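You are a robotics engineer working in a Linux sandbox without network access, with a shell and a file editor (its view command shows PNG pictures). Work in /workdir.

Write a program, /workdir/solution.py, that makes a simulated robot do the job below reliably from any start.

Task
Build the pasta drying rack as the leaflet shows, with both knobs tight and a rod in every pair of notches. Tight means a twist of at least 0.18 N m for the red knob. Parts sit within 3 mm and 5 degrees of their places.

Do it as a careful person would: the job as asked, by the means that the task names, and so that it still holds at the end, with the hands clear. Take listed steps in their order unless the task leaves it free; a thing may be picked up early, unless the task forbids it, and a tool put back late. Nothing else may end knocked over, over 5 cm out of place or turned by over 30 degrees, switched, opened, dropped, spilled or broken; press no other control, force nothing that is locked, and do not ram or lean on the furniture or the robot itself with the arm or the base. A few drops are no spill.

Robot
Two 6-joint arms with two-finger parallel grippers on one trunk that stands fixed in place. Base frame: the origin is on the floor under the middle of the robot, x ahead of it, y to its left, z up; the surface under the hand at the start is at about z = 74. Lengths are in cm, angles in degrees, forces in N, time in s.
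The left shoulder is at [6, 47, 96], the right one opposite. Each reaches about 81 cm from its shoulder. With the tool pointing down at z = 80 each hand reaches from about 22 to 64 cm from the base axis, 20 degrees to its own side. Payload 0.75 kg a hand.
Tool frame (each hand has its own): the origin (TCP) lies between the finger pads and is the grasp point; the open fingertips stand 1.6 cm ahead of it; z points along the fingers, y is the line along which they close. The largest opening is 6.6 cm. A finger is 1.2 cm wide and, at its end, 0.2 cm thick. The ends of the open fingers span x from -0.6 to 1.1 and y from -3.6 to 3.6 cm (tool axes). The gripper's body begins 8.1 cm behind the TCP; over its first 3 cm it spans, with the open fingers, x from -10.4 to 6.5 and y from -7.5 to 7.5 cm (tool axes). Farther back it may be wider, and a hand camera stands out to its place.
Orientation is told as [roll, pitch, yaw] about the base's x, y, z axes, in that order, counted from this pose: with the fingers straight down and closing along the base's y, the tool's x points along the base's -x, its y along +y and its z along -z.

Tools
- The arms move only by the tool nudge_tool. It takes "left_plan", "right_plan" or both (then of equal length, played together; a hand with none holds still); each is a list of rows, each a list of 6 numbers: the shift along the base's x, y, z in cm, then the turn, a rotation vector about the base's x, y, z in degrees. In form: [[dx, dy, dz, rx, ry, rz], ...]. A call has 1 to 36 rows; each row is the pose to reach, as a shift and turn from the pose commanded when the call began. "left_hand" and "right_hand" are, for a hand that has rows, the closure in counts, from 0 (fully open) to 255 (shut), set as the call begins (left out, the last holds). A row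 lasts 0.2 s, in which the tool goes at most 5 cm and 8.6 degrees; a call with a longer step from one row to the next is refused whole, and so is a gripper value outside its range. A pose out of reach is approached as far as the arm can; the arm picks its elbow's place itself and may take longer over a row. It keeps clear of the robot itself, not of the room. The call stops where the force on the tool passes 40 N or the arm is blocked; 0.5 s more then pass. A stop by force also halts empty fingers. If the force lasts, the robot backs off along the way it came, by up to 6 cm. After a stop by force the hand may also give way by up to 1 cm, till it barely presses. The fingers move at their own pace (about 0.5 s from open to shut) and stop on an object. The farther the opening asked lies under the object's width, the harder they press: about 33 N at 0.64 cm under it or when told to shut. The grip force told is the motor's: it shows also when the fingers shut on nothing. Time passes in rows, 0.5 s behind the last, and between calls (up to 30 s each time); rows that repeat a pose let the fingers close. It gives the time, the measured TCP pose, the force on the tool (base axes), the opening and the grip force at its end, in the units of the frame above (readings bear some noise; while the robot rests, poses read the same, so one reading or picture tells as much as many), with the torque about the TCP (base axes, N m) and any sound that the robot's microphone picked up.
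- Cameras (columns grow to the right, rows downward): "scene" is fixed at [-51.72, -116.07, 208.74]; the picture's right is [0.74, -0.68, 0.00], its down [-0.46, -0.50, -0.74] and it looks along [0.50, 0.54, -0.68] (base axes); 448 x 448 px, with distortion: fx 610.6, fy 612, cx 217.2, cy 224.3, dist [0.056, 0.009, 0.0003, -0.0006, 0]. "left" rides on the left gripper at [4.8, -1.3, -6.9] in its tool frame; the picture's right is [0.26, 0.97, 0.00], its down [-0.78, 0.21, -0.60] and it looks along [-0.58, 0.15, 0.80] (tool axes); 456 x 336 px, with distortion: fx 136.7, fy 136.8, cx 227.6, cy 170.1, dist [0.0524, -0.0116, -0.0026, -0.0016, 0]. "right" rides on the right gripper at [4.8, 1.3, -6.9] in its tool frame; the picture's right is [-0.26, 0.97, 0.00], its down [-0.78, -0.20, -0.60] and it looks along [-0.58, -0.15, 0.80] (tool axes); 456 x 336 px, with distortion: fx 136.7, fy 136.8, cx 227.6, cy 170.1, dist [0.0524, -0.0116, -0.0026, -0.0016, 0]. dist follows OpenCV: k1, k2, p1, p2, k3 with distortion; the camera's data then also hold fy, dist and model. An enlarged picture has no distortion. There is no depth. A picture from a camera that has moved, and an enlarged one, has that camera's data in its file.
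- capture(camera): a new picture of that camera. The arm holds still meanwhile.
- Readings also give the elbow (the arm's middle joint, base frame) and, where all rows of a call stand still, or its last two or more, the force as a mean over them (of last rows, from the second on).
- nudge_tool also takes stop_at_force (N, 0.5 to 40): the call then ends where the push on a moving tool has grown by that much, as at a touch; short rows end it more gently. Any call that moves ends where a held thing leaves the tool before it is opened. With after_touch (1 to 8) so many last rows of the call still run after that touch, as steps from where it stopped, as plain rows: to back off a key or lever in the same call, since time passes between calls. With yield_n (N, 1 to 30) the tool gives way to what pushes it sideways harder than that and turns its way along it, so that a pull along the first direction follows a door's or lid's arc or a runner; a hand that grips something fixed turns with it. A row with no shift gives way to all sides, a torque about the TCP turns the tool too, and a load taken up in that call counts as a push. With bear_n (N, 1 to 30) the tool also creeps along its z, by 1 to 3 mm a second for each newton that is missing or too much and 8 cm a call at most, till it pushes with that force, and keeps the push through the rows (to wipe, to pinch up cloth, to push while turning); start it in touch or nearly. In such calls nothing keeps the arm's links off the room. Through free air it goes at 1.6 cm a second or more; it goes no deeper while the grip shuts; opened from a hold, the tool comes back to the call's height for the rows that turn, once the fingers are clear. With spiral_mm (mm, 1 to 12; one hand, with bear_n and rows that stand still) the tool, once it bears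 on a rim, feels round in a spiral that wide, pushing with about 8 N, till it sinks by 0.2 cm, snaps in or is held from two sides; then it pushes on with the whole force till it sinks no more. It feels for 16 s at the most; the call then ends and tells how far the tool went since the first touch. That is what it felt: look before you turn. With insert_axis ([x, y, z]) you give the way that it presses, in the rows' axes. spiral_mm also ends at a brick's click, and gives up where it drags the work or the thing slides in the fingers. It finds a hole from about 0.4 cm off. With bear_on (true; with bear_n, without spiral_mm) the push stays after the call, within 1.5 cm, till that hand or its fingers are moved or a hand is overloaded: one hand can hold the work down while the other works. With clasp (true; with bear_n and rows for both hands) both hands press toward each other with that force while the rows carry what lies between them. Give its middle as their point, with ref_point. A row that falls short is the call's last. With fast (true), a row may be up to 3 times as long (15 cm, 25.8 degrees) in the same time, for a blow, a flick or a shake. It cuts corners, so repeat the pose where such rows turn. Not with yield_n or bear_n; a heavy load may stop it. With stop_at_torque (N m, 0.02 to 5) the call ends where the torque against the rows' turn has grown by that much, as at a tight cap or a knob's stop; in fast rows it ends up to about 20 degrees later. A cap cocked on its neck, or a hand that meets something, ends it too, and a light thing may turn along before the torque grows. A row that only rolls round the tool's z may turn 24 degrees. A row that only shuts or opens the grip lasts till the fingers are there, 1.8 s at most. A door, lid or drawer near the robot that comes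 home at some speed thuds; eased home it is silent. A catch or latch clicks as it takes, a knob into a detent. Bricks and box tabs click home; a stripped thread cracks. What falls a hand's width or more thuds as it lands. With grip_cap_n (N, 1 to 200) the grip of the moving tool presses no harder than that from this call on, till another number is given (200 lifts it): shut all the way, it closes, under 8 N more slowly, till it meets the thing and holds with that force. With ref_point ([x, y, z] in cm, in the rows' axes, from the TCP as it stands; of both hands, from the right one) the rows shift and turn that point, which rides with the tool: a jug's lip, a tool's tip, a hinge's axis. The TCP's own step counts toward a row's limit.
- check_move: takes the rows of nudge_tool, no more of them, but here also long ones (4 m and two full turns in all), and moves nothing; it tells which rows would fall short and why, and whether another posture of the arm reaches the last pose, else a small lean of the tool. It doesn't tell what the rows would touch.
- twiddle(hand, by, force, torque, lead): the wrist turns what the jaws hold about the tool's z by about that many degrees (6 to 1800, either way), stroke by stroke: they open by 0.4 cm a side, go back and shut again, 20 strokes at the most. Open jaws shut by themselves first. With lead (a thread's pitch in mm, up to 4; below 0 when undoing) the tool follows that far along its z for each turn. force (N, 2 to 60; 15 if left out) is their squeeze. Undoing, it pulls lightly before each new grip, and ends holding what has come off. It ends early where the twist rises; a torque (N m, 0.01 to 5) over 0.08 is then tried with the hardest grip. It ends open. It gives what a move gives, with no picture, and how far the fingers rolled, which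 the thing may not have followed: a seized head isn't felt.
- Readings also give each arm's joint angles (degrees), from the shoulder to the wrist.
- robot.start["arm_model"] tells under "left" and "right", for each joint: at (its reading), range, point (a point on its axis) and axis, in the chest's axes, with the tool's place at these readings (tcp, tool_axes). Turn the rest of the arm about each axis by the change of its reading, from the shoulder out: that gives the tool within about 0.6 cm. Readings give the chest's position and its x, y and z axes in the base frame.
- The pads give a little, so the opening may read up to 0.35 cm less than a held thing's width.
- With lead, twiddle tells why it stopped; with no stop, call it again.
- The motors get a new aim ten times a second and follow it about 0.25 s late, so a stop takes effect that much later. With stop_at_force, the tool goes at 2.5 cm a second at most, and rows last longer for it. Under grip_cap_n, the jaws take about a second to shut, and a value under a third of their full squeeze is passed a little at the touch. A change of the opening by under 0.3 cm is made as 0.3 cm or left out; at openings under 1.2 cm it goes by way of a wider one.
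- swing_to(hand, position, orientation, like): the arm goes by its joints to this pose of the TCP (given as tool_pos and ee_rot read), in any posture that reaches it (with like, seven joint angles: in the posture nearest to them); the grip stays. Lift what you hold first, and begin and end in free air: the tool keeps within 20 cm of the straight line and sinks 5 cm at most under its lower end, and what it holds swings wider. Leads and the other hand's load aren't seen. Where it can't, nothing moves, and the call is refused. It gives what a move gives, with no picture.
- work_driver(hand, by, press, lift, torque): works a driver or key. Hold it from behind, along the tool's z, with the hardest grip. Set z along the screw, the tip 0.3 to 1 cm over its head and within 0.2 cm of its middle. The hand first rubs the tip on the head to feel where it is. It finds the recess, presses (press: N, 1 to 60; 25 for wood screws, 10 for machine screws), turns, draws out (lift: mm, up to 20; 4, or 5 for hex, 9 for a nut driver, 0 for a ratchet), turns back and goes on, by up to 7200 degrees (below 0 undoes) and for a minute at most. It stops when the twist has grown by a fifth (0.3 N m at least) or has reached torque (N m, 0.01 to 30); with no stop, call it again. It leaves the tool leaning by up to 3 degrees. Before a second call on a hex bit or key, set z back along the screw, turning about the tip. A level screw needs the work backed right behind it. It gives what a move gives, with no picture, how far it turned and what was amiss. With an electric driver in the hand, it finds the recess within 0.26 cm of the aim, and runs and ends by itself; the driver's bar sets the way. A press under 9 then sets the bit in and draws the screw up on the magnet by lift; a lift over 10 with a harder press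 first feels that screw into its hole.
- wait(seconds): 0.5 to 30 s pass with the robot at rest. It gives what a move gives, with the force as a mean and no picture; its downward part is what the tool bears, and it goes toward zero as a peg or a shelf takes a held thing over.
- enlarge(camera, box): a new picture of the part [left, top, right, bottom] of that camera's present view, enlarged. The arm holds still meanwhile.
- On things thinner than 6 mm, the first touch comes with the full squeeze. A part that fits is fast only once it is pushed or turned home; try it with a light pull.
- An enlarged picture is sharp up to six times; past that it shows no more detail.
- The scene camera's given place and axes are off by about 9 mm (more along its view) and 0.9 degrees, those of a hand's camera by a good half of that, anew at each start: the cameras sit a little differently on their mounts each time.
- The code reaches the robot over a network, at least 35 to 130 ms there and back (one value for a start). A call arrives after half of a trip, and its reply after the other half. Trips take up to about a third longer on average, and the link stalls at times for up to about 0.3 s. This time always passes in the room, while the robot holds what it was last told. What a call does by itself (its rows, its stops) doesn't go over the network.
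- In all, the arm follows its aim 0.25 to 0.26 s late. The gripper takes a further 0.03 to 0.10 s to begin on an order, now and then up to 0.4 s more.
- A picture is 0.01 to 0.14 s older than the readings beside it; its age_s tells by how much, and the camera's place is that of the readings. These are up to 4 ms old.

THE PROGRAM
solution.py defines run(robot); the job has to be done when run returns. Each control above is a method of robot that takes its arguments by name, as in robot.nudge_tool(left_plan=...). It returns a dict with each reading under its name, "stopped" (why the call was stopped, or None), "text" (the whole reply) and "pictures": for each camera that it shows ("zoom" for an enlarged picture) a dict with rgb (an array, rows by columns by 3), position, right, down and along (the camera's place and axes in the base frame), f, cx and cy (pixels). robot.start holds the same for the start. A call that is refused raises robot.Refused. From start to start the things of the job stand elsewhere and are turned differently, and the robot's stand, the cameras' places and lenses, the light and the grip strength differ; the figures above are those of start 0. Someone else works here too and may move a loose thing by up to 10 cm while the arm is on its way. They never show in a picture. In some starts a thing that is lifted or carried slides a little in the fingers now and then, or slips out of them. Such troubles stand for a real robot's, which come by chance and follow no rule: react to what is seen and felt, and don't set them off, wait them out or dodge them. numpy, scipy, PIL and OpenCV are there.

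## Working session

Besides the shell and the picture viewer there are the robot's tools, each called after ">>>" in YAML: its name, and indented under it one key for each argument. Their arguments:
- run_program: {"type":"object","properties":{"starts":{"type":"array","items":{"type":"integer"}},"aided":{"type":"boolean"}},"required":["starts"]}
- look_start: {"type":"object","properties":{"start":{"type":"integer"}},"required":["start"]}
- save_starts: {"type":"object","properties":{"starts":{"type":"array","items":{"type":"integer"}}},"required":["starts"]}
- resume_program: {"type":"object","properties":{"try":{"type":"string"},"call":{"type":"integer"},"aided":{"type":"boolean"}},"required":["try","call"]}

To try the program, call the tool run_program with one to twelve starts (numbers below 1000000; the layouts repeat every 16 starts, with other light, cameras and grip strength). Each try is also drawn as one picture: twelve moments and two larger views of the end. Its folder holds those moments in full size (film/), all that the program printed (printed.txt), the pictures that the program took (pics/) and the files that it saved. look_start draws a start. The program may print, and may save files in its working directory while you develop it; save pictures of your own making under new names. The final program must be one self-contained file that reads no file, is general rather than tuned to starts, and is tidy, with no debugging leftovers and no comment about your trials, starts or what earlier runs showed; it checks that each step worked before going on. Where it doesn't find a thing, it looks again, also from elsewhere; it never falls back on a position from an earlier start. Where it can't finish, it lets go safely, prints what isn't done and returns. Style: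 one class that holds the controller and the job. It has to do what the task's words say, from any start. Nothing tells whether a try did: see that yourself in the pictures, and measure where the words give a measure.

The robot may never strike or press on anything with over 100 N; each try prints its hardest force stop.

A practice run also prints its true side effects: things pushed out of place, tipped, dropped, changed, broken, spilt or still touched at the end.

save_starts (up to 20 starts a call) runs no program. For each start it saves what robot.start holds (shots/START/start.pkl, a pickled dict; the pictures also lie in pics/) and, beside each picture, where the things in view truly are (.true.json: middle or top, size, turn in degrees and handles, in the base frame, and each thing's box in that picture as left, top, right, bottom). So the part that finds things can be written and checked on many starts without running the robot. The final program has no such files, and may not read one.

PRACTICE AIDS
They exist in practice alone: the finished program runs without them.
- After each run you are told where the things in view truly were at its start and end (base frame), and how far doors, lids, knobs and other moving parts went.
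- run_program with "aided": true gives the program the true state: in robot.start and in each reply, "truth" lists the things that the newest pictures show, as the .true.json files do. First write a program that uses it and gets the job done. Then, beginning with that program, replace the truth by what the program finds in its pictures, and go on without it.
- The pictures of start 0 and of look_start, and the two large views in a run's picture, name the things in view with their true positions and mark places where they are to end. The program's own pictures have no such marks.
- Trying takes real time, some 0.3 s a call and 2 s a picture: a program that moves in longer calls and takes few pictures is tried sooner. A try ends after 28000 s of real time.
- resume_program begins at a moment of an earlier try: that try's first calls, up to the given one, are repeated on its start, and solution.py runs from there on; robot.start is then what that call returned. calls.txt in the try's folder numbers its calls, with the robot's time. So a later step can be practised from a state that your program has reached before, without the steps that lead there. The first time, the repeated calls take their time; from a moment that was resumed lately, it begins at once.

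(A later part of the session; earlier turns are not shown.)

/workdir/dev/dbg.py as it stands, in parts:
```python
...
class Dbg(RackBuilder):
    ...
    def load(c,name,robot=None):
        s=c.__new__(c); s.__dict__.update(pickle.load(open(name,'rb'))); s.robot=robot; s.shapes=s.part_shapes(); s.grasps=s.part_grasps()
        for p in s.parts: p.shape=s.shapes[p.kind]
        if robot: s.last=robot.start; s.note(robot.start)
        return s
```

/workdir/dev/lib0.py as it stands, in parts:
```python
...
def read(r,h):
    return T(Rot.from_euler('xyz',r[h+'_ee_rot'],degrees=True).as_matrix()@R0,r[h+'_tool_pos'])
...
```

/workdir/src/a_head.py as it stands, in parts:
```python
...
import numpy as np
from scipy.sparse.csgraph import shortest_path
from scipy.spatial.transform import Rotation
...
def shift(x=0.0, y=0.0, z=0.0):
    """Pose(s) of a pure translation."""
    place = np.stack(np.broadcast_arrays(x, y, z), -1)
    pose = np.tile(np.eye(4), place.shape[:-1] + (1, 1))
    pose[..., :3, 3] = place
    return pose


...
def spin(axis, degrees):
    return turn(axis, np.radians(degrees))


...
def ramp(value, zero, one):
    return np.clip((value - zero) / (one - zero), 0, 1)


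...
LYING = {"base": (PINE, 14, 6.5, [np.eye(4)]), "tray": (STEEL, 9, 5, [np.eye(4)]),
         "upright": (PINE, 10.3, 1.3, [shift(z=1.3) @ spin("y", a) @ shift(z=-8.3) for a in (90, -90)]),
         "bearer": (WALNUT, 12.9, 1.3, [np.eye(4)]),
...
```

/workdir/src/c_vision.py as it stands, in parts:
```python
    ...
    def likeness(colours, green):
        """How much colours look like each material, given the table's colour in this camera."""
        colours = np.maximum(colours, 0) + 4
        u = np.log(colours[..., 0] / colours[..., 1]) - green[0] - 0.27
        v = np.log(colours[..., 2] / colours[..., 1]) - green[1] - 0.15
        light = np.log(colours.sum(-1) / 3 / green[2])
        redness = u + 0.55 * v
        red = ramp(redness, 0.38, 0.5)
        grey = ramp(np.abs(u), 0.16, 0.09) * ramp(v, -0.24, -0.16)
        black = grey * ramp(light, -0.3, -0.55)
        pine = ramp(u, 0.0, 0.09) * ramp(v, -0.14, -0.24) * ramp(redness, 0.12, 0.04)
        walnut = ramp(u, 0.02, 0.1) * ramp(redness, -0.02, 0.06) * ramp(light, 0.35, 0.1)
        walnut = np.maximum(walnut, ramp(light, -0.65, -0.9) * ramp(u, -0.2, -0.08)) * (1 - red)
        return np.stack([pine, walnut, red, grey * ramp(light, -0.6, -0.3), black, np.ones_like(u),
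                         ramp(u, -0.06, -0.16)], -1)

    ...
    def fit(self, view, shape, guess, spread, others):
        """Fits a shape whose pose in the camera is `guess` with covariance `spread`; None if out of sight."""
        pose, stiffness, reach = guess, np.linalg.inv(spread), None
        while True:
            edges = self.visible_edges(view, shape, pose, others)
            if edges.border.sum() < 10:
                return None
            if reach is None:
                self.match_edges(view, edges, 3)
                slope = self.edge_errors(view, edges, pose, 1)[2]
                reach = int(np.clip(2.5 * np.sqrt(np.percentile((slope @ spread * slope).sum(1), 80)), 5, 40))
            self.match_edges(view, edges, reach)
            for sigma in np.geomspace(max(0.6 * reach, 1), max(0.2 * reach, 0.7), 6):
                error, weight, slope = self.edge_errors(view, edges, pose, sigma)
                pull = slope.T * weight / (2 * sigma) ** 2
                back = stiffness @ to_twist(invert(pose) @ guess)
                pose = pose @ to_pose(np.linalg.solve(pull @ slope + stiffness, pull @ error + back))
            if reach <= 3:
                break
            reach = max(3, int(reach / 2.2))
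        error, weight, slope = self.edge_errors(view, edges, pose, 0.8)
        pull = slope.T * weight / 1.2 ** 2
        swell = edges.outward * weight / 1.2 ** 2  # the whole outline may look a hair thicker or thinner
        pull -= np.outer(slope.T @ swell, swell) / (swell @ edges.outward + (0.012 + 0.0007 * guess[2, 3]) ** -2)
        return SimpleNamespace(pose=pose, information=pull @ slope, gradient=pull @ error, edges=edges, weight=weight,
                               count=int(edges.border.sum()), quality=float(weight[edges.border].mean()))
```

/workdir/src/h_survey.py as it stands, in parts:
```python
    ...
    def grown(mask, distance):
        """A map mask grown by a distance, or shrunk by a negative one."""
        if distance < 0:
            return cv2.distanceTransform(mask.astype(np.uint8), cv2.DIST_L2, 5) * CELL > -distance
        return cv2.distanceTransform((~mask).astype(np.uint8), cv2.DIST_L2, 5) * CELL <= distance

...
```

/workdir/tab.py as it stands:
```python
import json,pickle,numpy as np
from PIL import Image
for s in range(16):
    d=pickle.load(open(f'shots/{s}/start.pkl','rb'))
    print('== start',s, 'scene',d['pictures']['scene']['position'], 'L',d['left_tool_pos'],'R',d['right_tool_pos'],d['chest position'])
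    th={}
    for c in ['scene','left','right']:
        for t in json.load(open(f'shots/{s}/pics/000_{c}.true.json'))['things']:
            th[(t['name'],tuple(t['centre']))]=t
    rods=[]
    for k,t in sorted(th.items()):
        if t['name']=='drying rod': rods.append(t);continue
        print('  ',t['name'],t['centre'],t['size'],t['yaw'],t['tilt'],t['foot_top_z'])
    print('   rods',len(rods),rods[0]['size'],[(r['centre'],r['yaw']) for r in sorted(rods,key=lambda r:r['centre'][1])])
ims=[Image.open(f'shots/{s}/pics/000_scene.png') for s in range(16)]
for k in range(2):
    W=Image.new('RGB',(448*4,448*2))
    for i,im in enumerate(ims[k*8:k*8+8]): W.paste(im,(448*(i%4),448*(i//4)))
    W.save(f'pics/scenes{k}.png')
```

```bash
cd /workdir; cat src/h_survey.py src/i_grasp.py dev/dbg.py dev/tdet.py dev/build.py solution.py dev/util.py dev/mont.py; python3 tab.py | head -60
```

```text
    # ------------------------------------------------------------------ finding the parts

    def top_view(self, views):
        """The table from above: how much each cell looks like each material, and which cells were seen."""
        cells = np.stack([MAP_X, MAP_Y, np.full_like(MAP_X, TABLE_Z + 1.3)], -1)
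        layers, total = np.zeros(MAP_X.shape + (7,), np.float32), np.full(MAP_X.shape, 1e-9, np.float32)
        for view in views:
            raised = [t for t in self.things if t.shape and (t.kind == "arm" or self.middle(t)[2] > TABLE_Z + 8)]
            rows, columns = np.mgrid[:view.size[1]:4, :view.size[0]:4]
            depth = self.cast(self.scene(view, raised), self.rays(view, np.c_[columns.ravel(), rows.ravel()]))[0]
            clear = cv2.erode((depth > 500).reshape(rows.shape).astype(np.float32), np.ones((5, 5)), borderValue=0)
            camera = self.where(view.arm.camera, view)
            pixels = self.project(view, carry(invert(camera), cells)).astype(np.float32)
            sight = cells - camera[:3, 3]
            weight = cv2.remap(clear, pixels / 4, None, cv2.INTER_LINEAR) * (sight[..., 2] ** 2 / (sight ** 2).sum(-1)) ** 6
            seen = weight > 1e-5
            colours = cv2.remap(view.image, pixels, None, cv2.INTER_LINEAR)[seen]
            layers[seen] += weight[seen, None] * self.likeness(colours, view.green)
            total[seen] += weight[seen]
        return layers / total[..., None]

    @staticmethod
    def grown(mask, distance):
        """A map mask grown by a distance, or shrunk by a negative one."""
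        if distance < 0:
            return cv2.distanceTransform(mask.astype(np.uint8), cv2.DIST_L2, 5) * CELL > -distance
        return cv2.distanceTransform((~mask).astype(np.uint8), cv2.DIST_L2, 5) * CELL <= distance

    def covered(self, parts, margin):
        """The map cells that lie under parts."""
        mask = np.zeros(MAP_X.shape, bool)
        for part in parts:
            cells = np.stack([MAP_X, MAP_Y, np.full_like(MAP_X, self.middle(part)[2])], -1)
            near = np.linalg.norm(cells - self.middle(part), axis=-1) < 17 + margin
            mask[near] |= self.to_hull(part.kind, self.where(part), cells[near]) < margin
        return mask

    def map_room(self, layers):
        """Maps the table top, the leaflet, and the walnut rest that the rods lie on."""
        green = self.grown(self.grown(layers[..., GREEN] > 0.6, -1), 1)
        labels, sizes = cv2.connectedComponentsWithStats(self.grown(green, 1.5).astype(np.uint8))[1:3]
        outline = cv2.convexHull(cv2.findNonZero((green & (labels == 1 + sizes[1:, 4].argmax())).astype(np.uint8)))
        foreign = cv2.blur(1 - layers[..., GREEN] - layers[..., PINE], (9, 9)) > 0.45
        leaflet = self.grown(self.grown(foreign & (MAP_X > 45), -8), 8.5)
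        self.table = cv2.fillConvexPoly(np.zeros(MAP_X.shape, np.uint8), outline, 1).astype(bool) & ~leaflet
        known = self.covered([part for part in self.parts if not part.lost and part.kind != "rod"], 1.5)
        rods = self.covered([part for part in self.parts if not part.lost and part.kind == "rod"], 7)
        rest = self.grown(self.grown((layers[..., WALNUT] > 0.5) & self.grown(self.table, -2) & ~known & rods, 1.2), -1.2)
        self.to_rest, self.to_leaflet = [cv2.distanceTransform((~mask).astype(np.uint8), cv2.DIST_L2, 5) * CELL
                                         for mask in (rest, leaflet)]

    @staticmethod
    def spots(layer, half_length, half_width):
        """Yields the poses at which a rectangle stands out in a map layer, best first."""
        size = int((half_length + 2.5) / CELL)
        x, y = np.mgrid[-size:size + 1, -size:size + 1] * CELL
        angles = np.radians(np.arange(0, 180, 2.5 if half_width < 1 else 5 if half_length > half_width else 180))
        scores = []
        for angle in angles:
            edge = np.maximum(np.abs(x * np.cos(angle) + y * np.sin(angle)) - half_length,
                              np.abs(y * np.cos(angle) - x * np.sin(angle)) - half_width)
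            inside, ring = ramp(edge, 0.15, -0.15), ramp(edge, 0.15, 0.5) * ramp(edge, 1.6, 1.3)
            scores.append(cv2.filter2D(layer, -1, inside / inside.sum() - 0.8 * ring / ring.sum(), borderType=cv2.BORDER_CONSTANT))
        angle, score = angles[np.argmax(scores, 0)], np.max(scores, 0)
        while score.max() > 0.22:
            cell = np.unravel_index(score.argmax(), score.shape)
            pose = shift(MAP_X[cell], MAP_Y[cell], TABLE_Z) @ turn("z", angle[cell])
            yield pose
            along, across = np.abs(np.stack([MAP_X - MAP_X[cell], MAP_Y - MAP_Y[cell]], -1) @ pose[:2, :2]).transpose(2, 0, 1)
            score[(along < half_length + 2) & (across < half_width + 1.2)] = 0

    def recognise(self, part, poses, views, shifts, degrees):
        """Takes the one of several poses that fits the pictures best. Tells whether any fits."""
        ratings = []
        for pose in poses:
            self.put(part, None, pose, shifts, degrees)
            fits = [fit for fit in (self.sight(view, part) for view in views) if fit]
            ratings.append(sum(fit.quality * fit.count for fit in fits) / (10 + sum(fit.count for fit in fits)))
        self.put(part, None, poses[int(np.argmax(ratings))], shifts, degrees)
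        part.lost = max(ratings) < 0.33 or not any([self.measure(view, part) for view in views])
        return not part.lost

    def nearest_views(self, views, point, count):
        """The pictures that show a point best."""
        def badness(view):
            camera = self.where(view.arm.camera, view)
            pixel = self.project(view, carry(invert(camera), point[None]))[0]
            outside = (np.abs(pixel / view.size - (0.5, 0.35)) - (0.35, 0.25)).clip(0).sum()
            return np.linalg.norm(point - camera[:3, 3]) + 100 * outside
        return sorted(views, key=badness)[:count]

    def detect(self, kind, views, layers, flat):
        """Looks for the lost parts of a kind in the top view. `flat` means that they are known to lie on the table."""
        material, half_length, half_width, lying = LYING[kind]
        missing = [part for part in self.parts if part.lost and part.kind == kind]
        if not missing:
            return
        others = [part for part in self.parts if not part.lost and self.middle(part)[2] < TABLE_Z + 8]
        layer = layers[..., material] * self.table * ~self.covered([p for p in others if LYING[p.kind][0] == material], 0.5)
        if kind == "bearer":
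            layer *= self.to_rest > 1
        shifts, degrees = ((1.0, 1.0, 0.01), (0.03, 0.03, 3)) if flat and kind != "rod" else ((0.7, 0.7, 0.6), (2, 2, 2))
        for _, spot in zip(range(len(missing) + 3), self.spots(layer, half_length, half_width)):
            if self.recognise(missing[0], [spot @ pose for pose in lying], self.nearest_views(views, spot[:3, 3], 3), shifts, degrees):
                missing.pop(0)
            if not missing:
                break

    def survey(self, offset=0.0):
        """Pictures of the whole table, each arm over its own half."""
        views = []
        for arm, ys in ((self.left, (12, 40)), (self.right, (-58, -33, -9))):
            stops = [(x, y) for i, y in enumerate(ys) for x in ((29, 44), (44, 29))[i % 2]]
            for x, y in stops if arm is self.left else stops[::-1]:
                self.go(arm, upright_tool(x - offset, y + offset, 104, lean=x - 31), None if arm.load else MAX_OPENING)
                views.append(self.photograph(arm))
                if not arm.load:
                    self.measure(views[-1], arm)
        return views

    def take_stock(self, views, first=False):
        """Finds all loose parts in the pictures of a survey."""
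        if first:
            self.map_room(self.top_view(views))
            self.detect("base", views, self.top_view(views), True)
            for view in views if not self.parts[0].lost else []:
                self.measure(view, self.parts[0])
        layers = self.top_view(views)
        for kind in ("base", "upright", "rod", "tray", "knob", "bearer"):
            if first and kind == "bearer":
                self.to_rest = np.where(self.covered([p for p in self.parts if p.kind == "rod" and not p.lost], 0.5), 0, 9)
            self.detect(kind, views, layers, first)
        if first:
            self.map_room(self.top_view(views))

    def part_grasps(self):
        return {}
import os; os.environ['OMP_NUM_THREADS']=os.environ['OPENBLAS_NUM_THREADS']='1'
import sys; sys.path[:0]=['/workdir','/workdir/dev']
from rack import *
import pickle,time,traceback
np.set_printoptions(linewidth=220,suppress=True,precision=2)
cv2.setNumThreads(1)
def tw(t): return np.r_[t[:3],np.degrees(t[3:])]
class Dbg(RackBuilder):
    n=0; t=0; npic=0; logf=None; cur=None; truth=None
    def log(s,*a):
        if s.logf is None: s.logf=open('log.txt','a')
        print(f'[{s.n} {s.t:.0f}s]',*a,file=s.logf,flush=True)
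    def call(s,tool,**k):
        s.n+=1; r=super().call(tool,**k); s.last=r
        if 'time' in r: s.t=r['time']
        if r.get('truth'): s.truth=r['truth']
        extra=[l for l in r['text'].split('\n') if not l.startswith(('left_','right_','chest','time','right joints','left joints','stops so'))] if tool!='enlarge' else []
        if extra: s.log('REPLY',tool,extra)
        return r
    def flush(s):
        if s.cur is not None: cv2.imwrite(f'v{s.cur.id:03d}.jpg',s.cur.canvas[...,::-1],[1,88]); s.cur=None
    def photograph(s,arm,points=None):
        s.flush(); v=super().photograph(arm,points); s.npic+=1; v.id=s.npic; v.canvas=np.clip(255*(v.image/255)**0.8,0,255).astype(np.uint8); s.cur=v
        cv2.putText(v.canvas,f'{v.id} c{s.n}',(3,12),0,0.45,(255,255,0)); return v
    def measure(s,view,thing):
        before=s.relation(thing,view.arm.camera,view)[0]; s.lastfit=None; ok=super().measure(view,thing); f=s.lastfit
        if f is None: s.log('  v',view.id,thing.name,'out of sight')
        else:
            s.log('  v',view.id,thing.name,'OK' if ok else 'BAD',f'q={f.quality:.2f} n={f.count}','d',tw(to_twist(invert(before)@f.pose)))
            for q,w in zip(s.project(view,carry(f.pose,f.edges.points)),f.weight): cv2.circle(view.canvas,(int(q[0]*8),int(q[1]*8)),6,(0,255,255) if w>0.4 else (255,0,0),-1,cv2.LINE_AA,3)
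            if view is not s.cur: s.flush(); s.cur=view
        return ok
    def sight(s,view,thing):
        s.lastfit=super().sight(view,thing); return s.lastfit
    def drive(s,arm,path,*a,**k):
        t=s.t; ok=super().drive(arm,path,*a,**k)
        s.log(' drive',arm.name,len(path),f'{s.t-t:.1f}s','' if ok else 'FAILED','at',s.where(arm)[:3,3],'miss',tw(gap(s.where(arm),s.forward(arm.name,path[-1]))),'q',np.degrees(path[-1]-arm.joints-arm.bias),'F',s.last[arm.name+'_wrist_force'],'o',arm.opening)
        return ok
    def report(s):
        for a in s.arms: s.log(a.name,'bias',np.degrees(a.bias),'sd',np.degrees(np.sqrt(np.diag(s.cov)[a.slot])),'cam',a.camera.pose[:3,3])
        for p in s.parts:
            W=s.where(p); ax=W[:3,2 if p.kind in('rod','upright') else 0]
            s.log(p.name,'LOST' if p.lost else '',s.middle(p),round(np.degrees(np.arctan2(ax[1],ax[0])),1),'on',p.parent and p.parent.name)
    def dump(s,name,**extra):
        d={k:v for k,v in s.__dict__.items() if k not in('robot','logf','cur','shapes','grasps','last','lastfit')}; d['extra']=extra
        pickle.dump(d,open(name,'wb')); s.log('DUMP',name,'call',s.n)
    @classmethod
    def load(c,name,robot=None):
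        s=c.__new__(c); s.__dict__.update(pickle.load(open(name,'rb'))); s.robot=robot; s.shapes=s.part_shapes(); s.grasps=s.part_grasps()
        for p in s.parts: p.shape=s.shapes[p.kind]
        if robot: s.last=robot.start; s.note(robot.start)
        return s
from dbg import *
import json,glob
from mont import mont
NAMES={'rack base':'base','flour tray':'tray','square upright':'upright','notched bearer':'bearer','red knob':'knob','drying rod':'rod'}
def truth(s):
    th={}
    for f in glob.glob(f'/workdir/shots/{s%16}/pics/*.true.json'):
        for t in json.load(open(f))['things']: th[(t['name'],tuple(t['centre']))]=t
    return [(NAMES[t['name']],np.array(t['centre']),t['yaw']) for t in th.values()]
def picture(b,layers):
    im=np.clip(layers@np.array([[230,200,110],[110,50,20],[255,0,0],[170,170,200],[0,0,0],[0,0,0],[30,110,60]]),0,255).astype(np.uint8)
    im[b.to_rest==0]=(255,0,255); im[b.to_leaflet==0]=im[b.to_leaflet==0]//2+(0,0,120); im[b.table&~b.grown(b.table,-.5)]=255
    m=b.covered([p for p in b.parts if not p.lost],0.3); im[m&~b.grown(m,-.4)]=(0,255,255)
    return im[::-1,::-1].copy()
if __name__=='__main__':
    ims=[]
    for d in sys.argv[1:]:
        os.chdir('/workdir/runs/'+d); s=int(d.split('start')[1]); b=Dbg.load('survey.pkl'); b.logf=open('tdet.txt','w'); views=b.extra['views']
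        t=time.time(); b.take_stock(views,True); t=time.time()-t; b.report(); b.flush(); out=[]
        for p in b.parts:
            if p.lost: out.append(p.name+' LOST'); continue
            e=min((b.middle(p)-c for k,c,y in truth(s) if k==p.kind),key=np.linalg.norm)
            if p.kind=='upright' and b.where(p)[0,2]<0: out.append('FLIPPED')
            if np.linalg.norm(e)>0.45 or p.kind=='base': out.append(f'{p.name} {e}')
        print(d,f'{t:.1f}s',out,[np.degrees(a.bias).round(1).tolist() for a in b.arms]); ims.append(picture(b,b.top_view(views)))
    mont(ims,'/workdir/pics/m1.png',2,1.4)
import glob,re
t='\n'.join(open(f).read().strip('\n')+'\n'+('\n' if f.endswith(('a_head.py',)) else '') for f in sorted(glob.glob('/workdir/src/*.py')))
open('/workdir/rack.py','w').write(t)
import sys; sys.path.insert(0,'/workdir/dev')
from dbg import *
def run(robot):
    b=Dbg(robot); views=b.survey(); b.flush(); b.dump('survey.pkl',views=views)
import os; os.environ['OMP_NUM_THREADS']=os.environ['OPENBLAS_NUM_THREADS']='1'
import sys; sys.path[:0]=['/workdir','/workdir/dev']
from rack import *; from mont import mont; import pickle
np.set_printoptions(linewidth=200,suppress=True,precision=2)
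def campose(pic):
    U,_,V=np.linalg.svd(np.array([pic['right'],pic['down'],pic['along']]).T); G=shift(*pic['position']); G[:3,:3]=U@V; return G
def mkview(pic):
    rgb=pic['rgb']
    if 'dist' in pic:
        K=np.array([[pic['f'],0,pic['cx']],[0,pic['fy'],pic['cy']],[0,0,1]]); K2=K.copy(); K2[1,1]=pic['f']; rgb=cv2.undistort(rgb,K,np.array(pic['dist']),None,K2)
    im=cv2.GaussianBlur(rgb.astype(np.float32),(0,0),0.6); c=im[::3,::3]+4; u=np.log(c[...,0]/c[...,1]); v=np.log(c[...,2]/c[...,1]); g=u<-0.15
    green=(np.median(u[g]),np.median(v[g]),np.median(c.mean(2)[g])) if g.mean()>0.05 else (-.27,-.15,105)
    return SimpleNamespace(rgb=rgb,image=im,focal=pic['f'],centre=np.array([pic['cx'],pic['cy']]),size=np.array(rgb.shape[1::-1]),green=green,C=campose(pic))
def draw(view,fits,k=2,base=None):
    im=cv2.resize(np.clip(view.image,0,255).astype(np.uint8) if base is None else base,None,fx=k,fy=k,interpolation=cv2.INTER_CUBIC)
    for f in fits:
        if f is None: continue
        for q,w in zip(RackBuilder.project(view,carry(f.pose,f.edges.points)),f.weight):
            cv2.circle(im,(int(((q[0]+.5)*k-.5)*8),int(((q[1]+.5)*k-.5)*8)),int(5*k),(0,255,255) if w>0.4 else (255,0,0),-1,cv2.LINE_AA,3)
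    return im
def readpose(r,h):
    G=shift(*r[h+'_tool_pos']); G[:3,:3]=Rotation.from_euler('xyz',r[h+'_ee_rot'],degrees=True).as_matrix(); return G@TOOL_DOWN
def cov(p,a): return np.diag(np.r_[np.broadcast_to(p,3),np.radians(np.broadcast_to(a,3))]**2)
import sys
from PIL import Image, ImageDraw
def mont(files,out,n=4,scale=1.0):
    ims=[Image.open(f).convert('RGB') if isinstance(f,str) else Image.fromarray(f) for f in files]
    w=int(max(i.size[0] for i in ims)*scale);h=int(max(i.size[1] for i in ims)*scale)
    W=Image.new('RGB',(w*min(n,len(ims)),h*((len(ims)+n-1)//n)))
    for i,(f,im) in enumerate(zip(files,ims)):
        im=im.resize((int(im.size[0]*scale),int(im.size[1]*scale)),Image.LANCZOS)
        if isinstance(f,str): ImageDraw.Draw(im).text((2,2),f.split('/')[-1][:-4],fill=(255,255,0))
        W.paste(im,(w*(i%n),h*(i//n)))
    W.save(out)
if __name__=='__main__': mont(sys.argv[4:],sys.argv[1],int(sys.argv[2]),float(sys.argv[3]))
== start 0 scene [ -51.72 -116.07  208.74] L [31.7, 15.62, 105.75] R [39.39, -13.32, 95.72] [-0.02, 0.01, 95.99]
   flour tray [40.9, -53.6, 74.9] [18.0, 10.0, 1.8] -103.0 0 [74.0, 75.8]
   notched bearer [23.1, -11.3, 74.9] [25.8, 2.6, 1.8] -89.0 0 [74.0, 75.8]
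   notched bearer [31.5, -9.8, 74.9] [25.8, 2.6, 1.8] 84.0 0 [74.0, 75.8]
   rack base [47.5, -8.9, 75.5] [28.0, 13.0, 3.1] -83.0 0 [74.0, 77.1]
   red knob [27.1, -46.1, 75.1] [3.0, 3.0, 2.2] -177.0 0 [74.0, 76.2]
   red knob [28.8, -51.2, 75.1] [3.0, 3.0, 2.2] 162.0 0 [74.0, 76.2]
   square upright [34.9, -30.6, 75.3] [2.6, 2.6, 21.5] -80.0 90 [74.0, 76.6]
   square upright [42.8, -36.5, 75.3] [2.6, 2.6, 21.5] -90.0 90 [74.0, 76.6]
   rods 8 [29.2, 1.5, 1.5] [([43.5, 9.6, 75.6], -2.0), ([43.5, 12.8, 75.6], -2.0), ([43.6, 16.0, 75.6], -2.0), ([43.7, 19.2, 75.6], -2.0), ([43.8, 22.4, 75.6], -2.0), ([43.9, 25.6, 75.6], -2.0), ([44.0, 28.8, 75.6], -2.0), ([45.7, 39.5, 74.7], -170.0)]
== start 1 scene [-12.4  120.23 209.24] L [26.26, 12.1, 107.19] R [33.24, -11.71, 103.17] [0.0, -0.01, 96.01]
   flour tray [39.0, -52.4, 74.9] [18.0, 10.0, 1.8] 84.0 0 [74.0, 75.8]
   notched bearer [27.8, -5.4, 74.9] [25.8, 2.6, 1.8] -92.0 0 [74.0, 75.8]
   notched bearer [36.9, -8.5, 74.9] [25.8, 2.6, 1.8] -96.0 0 [74.0, 75.8]
   rack base [49.0, -7.3, 75.5] [28.0, 13.0, 3.1] -91.0 0 [74.0, 77.1]
   red knob [30.2, -38.4, 75.1] [3.0, 3.0, 2.2] 113.0 0 [74.0, 76.2]
   red knob [30.9, -28.1, 75.1] [3.0, 3.0, 2.2] -34.0 0 [74.0, 76.2]
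   square upright [45.8, -35.2, 75.3] [2.6, 2.6, 21.5] -89.0 90 [74.0, 76.6]
   square upright [46.1, -25.9, 75.3] [2.6, 2.6, 21.5] -88.0 90 [74.0, 76.6]
   rods 8 [29.2, 1.5, 1.5] [([44.7, 13.4, 75.6], -1.0), ([44.7, 16.6, 75.6], -1.0), ([44.8, 19.8, 75.6], -1.0), ([44.8, 23.0, 75.6], -1.0), ([44.9, 26.2, 75.6], -1.0), ([45.0, 32.6, 75.6], -1.0), ([45.0, 35.8, 75.6], -1.0), ([42.6, 46.3, 74.7], -11.0)]
== start 2 scene [ 26.82 -84.45 155.8 ] L [31.7, 15.64, 103.57] R [26.52, -11.39, 107.32] [-0.0, 0.0, 95.99]
   flour tray [50.6, -48.8, 74.9] [18.0, 10.0, 1.8] 166.0 0 [74.0, 75.8]
   notched bearer [29.2, -9.8, 74.9] [25.8, 2.6, 1.8] -94.0 0 [74.0, 75.8]
   notched bearer [37.7, -11.2, 74.9] [25.8, 2.6, 1.8] -85.0 0 [74.0, 75.8]
   rack base [58.6, -6.7, 75.5] [28.0, 13.0, 3.1] 87.0 0 [74.0, 77.1]
   red knob [36.8, -34.1, 75.1] [3.0, 3.0, 2.2] -7.0 0 [74.0, 76.2]
   red knob [46.0, -18.2, 75.1] [3.0, 3.0, 2.2] 46.0 0 [74.0, 76.2]
   square upright [51.8, -35.6, 75.3] [2.6, 2.6, 21.5] -99.0 90 [74.0, 76.6]
   square upright [53.2, -25.7, 75.3] [2.6, 2.6, 21.5] -98.0 90 [74.0, 76.6]
   rods 8 [29.2, 1.5, 1.5] [([39.1, 11.4, 74.7], 0.0), ([44.0, 15.3, 75.6], 0.0), ([44.0, 21.7, 75.6], 0.0), ([44.0, 24.9, 75.6], 0.0), ([44.0, 28.1, 75.6], 0.0), ([44.0, 31.3, 75.6], 0.0), ([44.0, 34.5, 75.6], 0.0), ([54.8, 45.4, 74.7], 171.0)]
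== start 3 scene [   8.27 -124.74  230.82] L [33.13, 12.24, 103.27] R [30.95, -17.11, 108.12] [-0.0, -0.01, 96.0]
   flour tray [54.6, -57.6, 74.9] [18.0, 10.0, 1.8] 38.0 0 [74.0, 75.8]
   notched bearer [33.6, -13.9, 74.9] [25.8, 2.6, 1.8] -82.0 0 [74.0, 75.8]
   notched bearer [42.8, -18.3, 74.9] [25.8, 2.6, 1.8] -88.0 0 [74.0, 75.8]
   rack base [57.3, -16.6, 75.5] [28.0, 13.0, 3.1] 97.0 0 [74.0, 77.1]
   red knob [35.5, -44.0, 75.1] [3.0, 3.0, 2.2] 161.0 0 [74.0, 76.2]
   red knob [36.7, -50.5, 75.1] [3.0, 3.0, 2.2] 103.0 0 [74.0, 76.2]
   square upright [51.1, -41.1, 75.3] [2.6, 2.6, 21.5] -92.0 90 [74.0, 76.6]
   square upright [56.0, -36.3, 75.3] [2.6, 2.6, 21.5] -91.0 90 [74.0, 76.6]
   rods 8 [29.2, 1.5, 1.5] [([48.2, 4.1, 75.6], -4.0), ([48.4, 7.3, 75.6], -4.0), ([48.6, 10.5, 75.6], -4.0), ([48.9, 13.7, 75.6], -4.0), ([49.1, 16.9, 75.6], -4.0), ([49.3, 20.1, 75.6], -4.0), ([49.7, 26.5, 75.6], -4.0), ([48.4, 41.4, 74.7], -28.0)]
== start 4 scene [-37.27 -66.84 151.54] L [28.13, 6.62, 105.54] R [35.72, -21.66, 104.41] [0.0, -0.01, 95.99]
   flour tray [42.1, -61.3, 74.9] [18.0, 10.0, 1.8] -22.0 0 [74.0, 75.8]
   notched bearer [24.5, -19.1, 74.9] [25.8, 2.6, 1.8] 95.0 0 [74.0, 75.8]
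   notched bearer [30.9, -17.6, 74.9] [25.8, 2.6, 1.8] -85.0 0 [74.0, 75.8]
   rack base [43.8, -13.4, 75.5] [28.0, 13.0, 3.1] -95.0 0 [74.0, 77.1]
   red knob [23.1, -35.7, 75.1] [3.0, 3.0, 2.2] 68.0 0 [74.0, 76.2]
   red knob [24.5, -56.2, 75.1] [3.0, 3.0, 2.2] 82.0 0 [74.0, 76.2]
   square upright [44.2, -43.3, 75.3] [2.6, 2.6, 21.5] -117.0 90 [74.0, 76.6]
   square upright [45.5, -33.8, 75.3] [2.6, 2.6, 21.5] -92.0 90 [74.0, 76.6]
   rods 8 [29.2, 1.5, 1.5] [([38.7, 5.3, 75.6], -4.0), ([39.0, 8.5, 75.6], -4.0), ([39.2, 11.7, 75.6], -4.0), ([39.4, 14.8, 75.6], -4.0), ([39.6, 18.0, 75.6], -4.0), ([40.0, 24.4, 75.6], -4.0), ([40.2, 27.6, 75.6], -4.0), ([43.6, 39.8, 74.7], 161.0)]
== start 5 scene [ -17.17 -117.88  159.22] L [33.67, 10.58, 102.98] R [26.41, -11.53, 108.35] [0.01, 0.01, 96.0]
   flour tray [46.1, -50.0, 74.9] [18.0, 10.0, 1.8] -70.0 0 [74.0, 75.8]
   notched bearer [24.0, -7.8, 74.9] [25.8, 2.6, 1.8] -89.0 0 [74.0, 75.8]
   notched bearer [30.7, -8.8, 74.9] [25.8, 2.6, 1.8] -89.0 0 [74.0, 75.8]
   rack base [47.8, -9.2, 75.5] [28.0, 13.0, 3.1] -88.0 0 [74.0, 77.1]
   red knob [24.2, -43.2, 75.1] [3.0, 3.0, 2.2] -142.0 0 [74.0, 76.2]
   red knob [25.9, -36.5, 75.1] [3.0, 3.0, 2.2] -164.0 0 [74.0, 76.2]
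   square upright [40.9, -35.8, 75.3] [2.6, 2.6, 21.5] -90.0 90 [74.0, 76.6]
   square upright [46.4, -30.7, 75.3] [2.6, 2.6, 21.5] -93.0 90 [74.0, 76.6]
   rods 8 [29.2, 1.5, 1.5] [([36.8, 9.7, 75.6], -1.0), ([36.9, 12.9, 75.6], -1.0), ([36.9, 16.1, 75.6], -1.0), ([37.0, 19.3, 75.6], -1.0), ([37.1, 22.5, 75.6], -1.0), ([37.1, 25.7, 75.6], -1.0), ([37.3, 32.1, 75.6], -1.0), ([45.7, 40.2, 74.7], -175.0)]
```

View /workdir/start0/pics/000_scene.png

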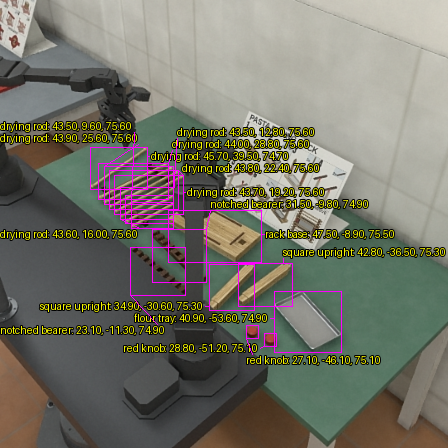

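```bash
cd /workdir; python3 tab.py | grep -v rods | tail -72 | cut -c1-60 | awk '/==/{printf "\n%s: ", $3; next}{gsub(/ +/," "); printf "%s%s%s;", substr($2,1,3), $3,$4}'; echo; python3 tab.py | grep 'rack base' | awk '{print $3,$4,$9}'; ls runs; ls runs/009_start0; cat dev/col2.py
```

```text
8: tra[57.1,-53.3,;bea[33.0,-22.5,;bea[43.4,-8.7,;bas[62.4,-9.8,;kno[39.8,-31.2,;kno[50.3,-6.4,;upr[54.7,-38.7,;upr[55.0,-30.3,;
9: tra[66.5,-40.6,;bea[24.3,1.7,;bea[30.8,-1.0,;bas[41.0,-2.0,;kno[24.3,-37.7,;kno[45.2,-48.0,;upr[38.2,-28.6,;upr[43.3,-21.8,;
10: tra[40.2,-58.0,;bea[27.0,-19.7,;bea[34.7,-12.3,;bas[47.6,-15.1,;kno[28.6,-48.2,;kno[36.6,-30.0,;upr[47.7,-42.0,;upr[53.7,-35.9,;
11: tra[63.4,-43.0,;bea[35.0,-1.4,;bea[42.4,0.3,;bas[55.5,-1.0,;kno[35.1,-18.9,;kno[45.3,-34.2,;upr[52.4,-22.0,;upr[53.6,-27.7,;
12: tra[55.9,-34.8,;bea[23.3,6.5,;bea[29.1,6.2,;bas[42.8,6.9,;kno[24.9,-23.3,;kno[26.1,-12.3,;upr[42.9,-14.5,;upr[43.0,-21.0,;
13: tra[50.8,-30.5,;bea[29.1,1.4,;bea[38.2,6.8,;bas[49.5,6.9,;kno[35.2,-24.3,;kno[36.9,-35.5,;upr[45.8,-14.1,;upr[52.6,-19.8,;
14: tra[53.5,-49.7,;bea[27.6,-6.7,;bea[37.0,-16.8,;bas[48.9,-10.7,;kno[30.3,-30.5,;kno[34.2,-38.4,;upr[51.1,-37.8,;upr[55.3,-30.8,;
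15: tra[46.6,-49.5,;bea[25.7,-4.0,;bea[30.8,-11.0,;bas[47.7,-10.3,;kno[28.0,-43.9,;kno[29.4,-51.7,;upr[38.4,-29.8,;upr[39.1,-36.0,;
[47.5, -8.9, -83.0
[49.0, -7.3, -91.0
[58.6, -6.7, 87.0
[57.3, -16.6, 97.0
[43.8, -13.4, -95.0
[47.8, -9.2, -88.0
[44.4, 4.7, -77.0
[52.7, -20.5, -99.0
[62.4, -9.8, 85.0
[41.0, -2.0, -92.0
[47.6, -15.1, 94.0
[55.5, -1.0, -82.0
[42.8, 6.9, 101.0
[49.5, 6.9, -84.0
[48.9, -10.7, 88.0
[47.7, -10.3, -49.0
002_start1
003_start2
004_start0
005_start0
005_start4
005_start5
006_start0
007_start2
008_start0
009_start0
009_start1
009_start2
009_start3
009_start4
009_start5
009_start6
009_start7
calls.txt
film
film.png
log.txt
pics
printed.txt
solution.py
stock.pkl
survey.pkl
tdet.txt
v001.jpg
v002.jpg
v003.jpg
v004.jpg
v005.jpg
v006.jpg
v007.jpg
v008.jpg
v009.jpg
v010.jpg
from dbg import *
from mont import mont
D=[];ims=[]
for s in range(8):
    os.chdir(f'/workdir/runs/009_start{s}'); b=Dbg.load('survey.pkl'); b.logf=open('tdet.txt','w'); views=b.extra['views']; b.take_stock(views,True); b.dump('stock.pkl',views=views)
    for a in b.arms:
        C={k:[] for k in(0,1,2,3,4)}
        for v in views:
            if v.arm is not a: continue
            r,c=np.mgrid[:v.size[1]:2,:v.size[0]:2]; m=b.cast(b.scene(v,b.things),b.rays(v,np.c_[c.ravel(),r.ravel()]))[1].reshape(r.shape)
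            for k in C: C[k].append(v.image[::2,::2][cv2.erode((m==k).astype(np.uint8),np.ones((3,3)))>0])
        out=''
        for k in C:
            c=np.vstack(C[k])+4
            if len(c)<20: out+=' '*19+'|'; continue
            f=np.c_[np.log(c[:,0]/c[:,1])-a.green[0]-.27,np.log(c[:,2]/c[:,1])-a.green[1]-.15,np.log(c.mean(1)/a.green[2])]; out+='%6.2f%6.2f%6.2f |'%tuple(np.median(f,0)); D.append((k,f[np.random.default_rng(0).integers(len(f),size=300)]))
        print(s,a.name[0],'%6.2f%6.2f%4.0f |'%a.green,out)
    if s in(3,6): ims+=[views[i].image.astype(np.uint8) for i in(0,2,4)]
mont(ims,'/workdir/pics/m1.png',3,1)
im=np.full((700,1400,3),255,np.uint8)
for k,f in D:
    for p in f:
        col=[(200,160,0),(120,50,0),(255,0,0),(0,0,255),(0,0,0)][k]
        cv2.circle(im,(int(200+p[0]*500),int(200-p[1]*500)),1,col,-1); cv2.circle(im,(int(900+p[0]*500),int(200-p[2]*250)),1,col,-1)
for x in(200,900): cv2.line(im,(x,0),(x,700),(0,200,0))
cv2.line(im,(0,200),(1400,200),(0,200,0)); mont([im],'/workdir/pics/m2.png',1,0.8)
```

```bash
cd /workdir; python3 - <<'E'
import re
p='src/c_vision.py'; t=open(p).read()
t=t.replace("""        grey = ramp(np.abs(u), 0.16, 0.09) * ramp(v, -0.24, -0.16)
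""","""        grey = ramp(np.abs(u), 0.16, 0.09) * ramp(v, -0.2, -0.12)
""")
t=t.replace("""pine = ramp(u, 0.0, 0.09) * ramp(v, -0.14, -0.24) * ramp(redness, 0.12, 0.04)""","""pine = ramp(u, -0.04, 0.04) * ramp(v, -0.09, -0.17) * ramp(redness, 0.1, 0.02)""")
t=t.replace("""        return SimpleNamespace(pose=pose, information=pull @ slope, gradient=pull @ error, edges=edges, weight=weight,
                               count=int(edges.border.sum()), quality=float(weight[edges.border].mean()))""",
"""        rim = slope[edges.border]
        weakest = eigvalsh(rim.T * weight[edges.border] @ rim + stiffness, rim.T @ rim + 2 * stiffness)[0]
        return SimpleNamespace(pose=pose, information=pull @ slope, gradient=pull @ error, edges=edges, weight=weight,
                               count=len(rim), quality=float(weight[edges.border].mean()), weakest=weakest)""")
open(p,'w').write(t)
p='src/a_head.py'; t=open(p).read()
t=t.replace("from scipy.sparse","from scipy.linalg import eigvalsh\nfrom scipy.sparse")
t=t.replace("""[shift(z=1.3) @ spin("y", a) @ shift(z=-8.3) for a in (90, -90)]""","""[shift(z=1.3) @ spin("y", a) @ shift(z=-z) for a in (90, -90) for z in (7.5, 9.2)]""")
open(p,'w').write(t)
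p='src/h_survey.py'; t=open(p).read()
t=t.replace("sum(fit.quality * fit.count for fit in fits)","sum((0.6 * fit.quality + 0.4 * fit.weakest) * fit.count for fit in fits)")
t=t.replace("layer = layers[..., material] * self.table * ~","layer = layers[..., material] * self.grown(self.table, -1) * ~")
open(p,'w').write(t)
p='dev/dbg.py'; t=open(p).read()
t=t.replace("q={f.quality:.2f} n=","q={f.quality:.2f}/{f.weakest:.2f} n=")
open(p,'w').write(t)
E
python3 dev/build.py; cd dev; python3 tdet.py 009_start{0..7}; grep -h ' v ' ../runs/009_start{2,3,7}/tdet.txt | awk '{print $5,$8,$9}' | grep q= | sort | awk '{a[$1]=a[$1]" "$2}END{for(k in a)print k,a[k]}' | sed 's/q=//g' | cut -c1-400; python3 -c "
import json,glob
for t in json.load(open('/workdir/shots/0/pics/000_scene.true.json'))['things'][:30]:
    if t['name'] in('rack base','flour tray'): print(t)"
```

```text
009_start0 8.4s ['base 1 [ 0.04 -0.32  0.03]', 'tray 1 [-0.32 -0.47 -0.01]', 'upright 1 [-0.22 -0.44 -0.  ]', 'rod 1 [ 0.5  -0.26 -0.22]', 'rod 3 [ 0.65 -0.11 -0.15]', 'rod 4 [ 0.53 -0.23 -0.21]', 'rod 5 [ 0.5  -0.25 -0.2 ]', 'rod 6 [ 0.33 -0.31 -0.03]', 'rod 7 [ 0.43 -0.26 -0.19]', 'rod 8 [ 0.56 -0.19 -0.21]'] [[-0.2, -0.1, 0.2, -0.8, 0.2, 3.3], [-1.5, 0.3, -0.1, 3.2, -2.1, 3.5]]
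009_start1 7.8s ['base 1 [-0.52 -0.54  0.02]', 'tray 1 [-0.92 -0.52 -0.01]', 'upright 1 [-1.   -0.64 -0.  ]', 'upright 2 [-0.82 -0.47 -0.  ]', 'bearer 1 [-0.54 -0.46  0.  ]', 'bearer 2 [-0.46 -0.32  0.  ]', 'knob 1 [-0.7  -0.38  0.  ]', 'knob 2 [-0.72 -0.49  0.  ]', 'rod 2 [-0.32 -0.33 -0.03]', 'rod 3 [-0.29 -0.35  0.02]', 'rod 4 [-0.33 -0.33  0.06]'] [[-0.8, 0.1, 0.1, -0.1, 2.1, -0.8], [-0.1, -0.1, 0.0, -1.2, -0.1, 3.7]]
009_start2 8.4s ['base 1 [ 0.11 -0.05  0.03]'] [[0.6, -0.1, 0.1, -1.8, -0.9, 1.3], [-0.1, 0.2, -0.2, 0.4, -0.2, 0.4]]
009_start3 8.8s ['base 1 [ 0.43 -0.05  0.03]', 'upright 2 [ 0.45 -0.1  -0.  ]', 'bearer 1 [ 0.47 -0.    0.  ]', 'rod 3 [ 0.48 -0.01  0.03]'] [[-0.7, 0.0, -0.0, 1.8, -1.2, -1.0], [0.5, -0.1, -0.0, -1.3, -1.0, 1.6]]
009_start4 9.7s ['base 1 [0.91 0.24 0.03]', 'tray 1 [ 1.    0.   -0.01]', 'upright 1 [0.83 0.21 0.  ]', 'upright 2 [ 0.92  0.2  -0.  ]', 'bearer 1 [ 0.87  0.25 -0.  ]', 'bearer 2 [ 0.85  0.28 -0.  ]', 'knob 1 [0.93 0.12 0.  ]', 'knob 2 [0.94 0.22 0.  ]', 'rod 1 [0.76 0.17 0.06]', 'rod 2 [0.77 0.18 0.05]', 'rod 3 [0.86 0.22 0.01]', 'rod 4 [0.6  0.26 0.39]', 'rod 5 [0.69 0.25 0.21]', 'rod 6 [0.75 0.28 0.02]', 'rod 7 [0.63 0.23 0.28]', 'rod 8 [0.62 0.22 0.29]'] [[-0.9, -0.0, -0.2, 2.9, -2.5, -1.0], [0.2, -0.1, -0.0, 0.3, -1.6, 0.5]]
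009_start5 8.4s ['base 1 [-0.2  -0.43  0.03]', 'tray 1 [-0.58 -0.48 -0.01]', 'upright 1 [-0.53 -0.39 -0.  ]', 'upright 2 [-0.5  -0.46 -0.  ]', 'knob 1 [-0.37 -0.29 -0.  ]', 'knob 2 [-0.45 -0.37  0.  ]'] [[-0.2, 0.1, 0.1, -1.1, 1.2, 1.0], [-0.5, -0.1, 0.3, -0.1, -1.4, -1.1]]
009_start6 6.4s ['base 1 [-0.1  -0.01  0.03]'] [[-0.8, 0.1, -0.1, 1.9, 0.7, -1.3], [-0.1, 0.1, 0.1, 0.4, -0.1, -1.3]]
009_start7 8.6s ['base 1 [-0.38 -0.47  0.03]', 'tray 1 [-1.2  -0.83 -0.01]', 'upright 1 [-1.02 -0.46 -0.  ]', 'upright 2 [-0.8  -0.58 -0.  ]', 'bearer 1 [-0.44 -0.27  0.  ]', 'knob 1 [-1.12 -0.4   0.  ]', 'knob 2 [-0.74 -0.22  0.  ]', 'rod 1 [ 0.12 -0.44  0.02]', 'rod 5 [ 0.05 -0.48  0.49]'] [[-2.1, -0.1, 0.2, 3.6, 2.2, -1.4], [-1.0, -0.1, 0.1, 0.3, -2.1, -3.4]]
rod  0.69/0.50 0.76/0.50 0.76/0.50 0.77/0.50 0.79/0.50 0.79/0.50 0.79/0.50 0.79/0.50 0.80/0.50 0.80/0.50 0.81/0.50 0.81/0.50 0.81/0.50 0.81/0.50 0.82/0.50 0.82/0.50 0.82/0.50 0.82/0.50 0.83/0.50 0.83/0.50 0.83/0.50 0.84/0.50 0.84/0.50 0.84/0.50 0.84/0.50 0.84/0.50 0.84/0.50 0.84/0.50 0.85/0.50 0.85/0.50 0.85/0.50 0.85/0.50 0.85/0.50 0.85/0.50 0.85/0.50 0.85/0.50 0.85/0.50 0.85/0.50 0.85/0.50 0.85/
bearer  0.77/0.50 0.80/0.49 0.80/0.50 0.80/0.50 0.80/0.51 0.80/0.51 0.81/0.49 0.81/0.50 0.82/0.50 0.82/0.50 0.82/0.50 0.82/0.51 0.83/0.50 0.83/0.50 0.84/0.50 0.84/0.51 0.85/0.50 0.85/0.50
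base  0.61/0.50 0.68/0.50 0.71/0.51 0.73/0.50 0.79/0.15 0.80/0.51 0.80/0.51 0.80/0.53 0.82/0.50 0.82/0.51 0.83/0.50 0.83/0.51 0.83/0.52 0.83/0.53 0.83/0.54 0.83/0.65 0.83/0.71 0.84/0.50 0.84/0.54 0.84/0.55 0.84/0.55 0.85/0.53 0.85/0.54 0.85/0.57 0.86/0.50 0.86/0.50 0.86/0.55 0.86/0.59 0.86/0.66 0.86/0.70 0.87/0.50
upright  0.78/0.50 0.81/0.50 0.82/0.50 0.82/0.50 0.82/0.50 0.83/0.50 0.84/0.50 0.84/0.50 0.84/0.50 0.84/0.50 0.85/0.50 0.85/0.50 0.85/0.50 0.85/0.50 0.86/0.50 0.87/0.50 0.87/0.50 0.87/0.50
knob  0.74/0.50 0.75/0.50 0.76/0.50 0.80/0.50 0.81/0.50 0.82/0.50 0.83/0.50 0.83/0.50 0.84/0.50 0.84/0.50 0.85/0.50 0.85/0.50 0.85/0.50 0.85/0.50 0.86/0.50 0.87/0.50 0.87/0.50
tray  0.85/0.50 0.85/0.51 0.86/0.52 0.87/0.50 0.87/0.50 0.87/0.51 0.87/0.51 0.87/0.52 0.88/0.50
{'name': 'rack base', 'centre': [47.5, -8.9, 75.5], 'size': [28.0, 13.0, 3.1], 'yaw': -83.0, 'tilt': 0, 'foot_top_z': [74.0, 77.1], 'box': [168, 210, 261, 262]}
{'name': 'flour tray', 'centre': [40.9, -53.6, 74.9], 'size': [18.0, 10.0, 1.8], 'yaw': -103.0, 'tilt': 0, 'foot_top_z': [74.0, 75.8], 'box': [274, 291, 341, 352]}
```

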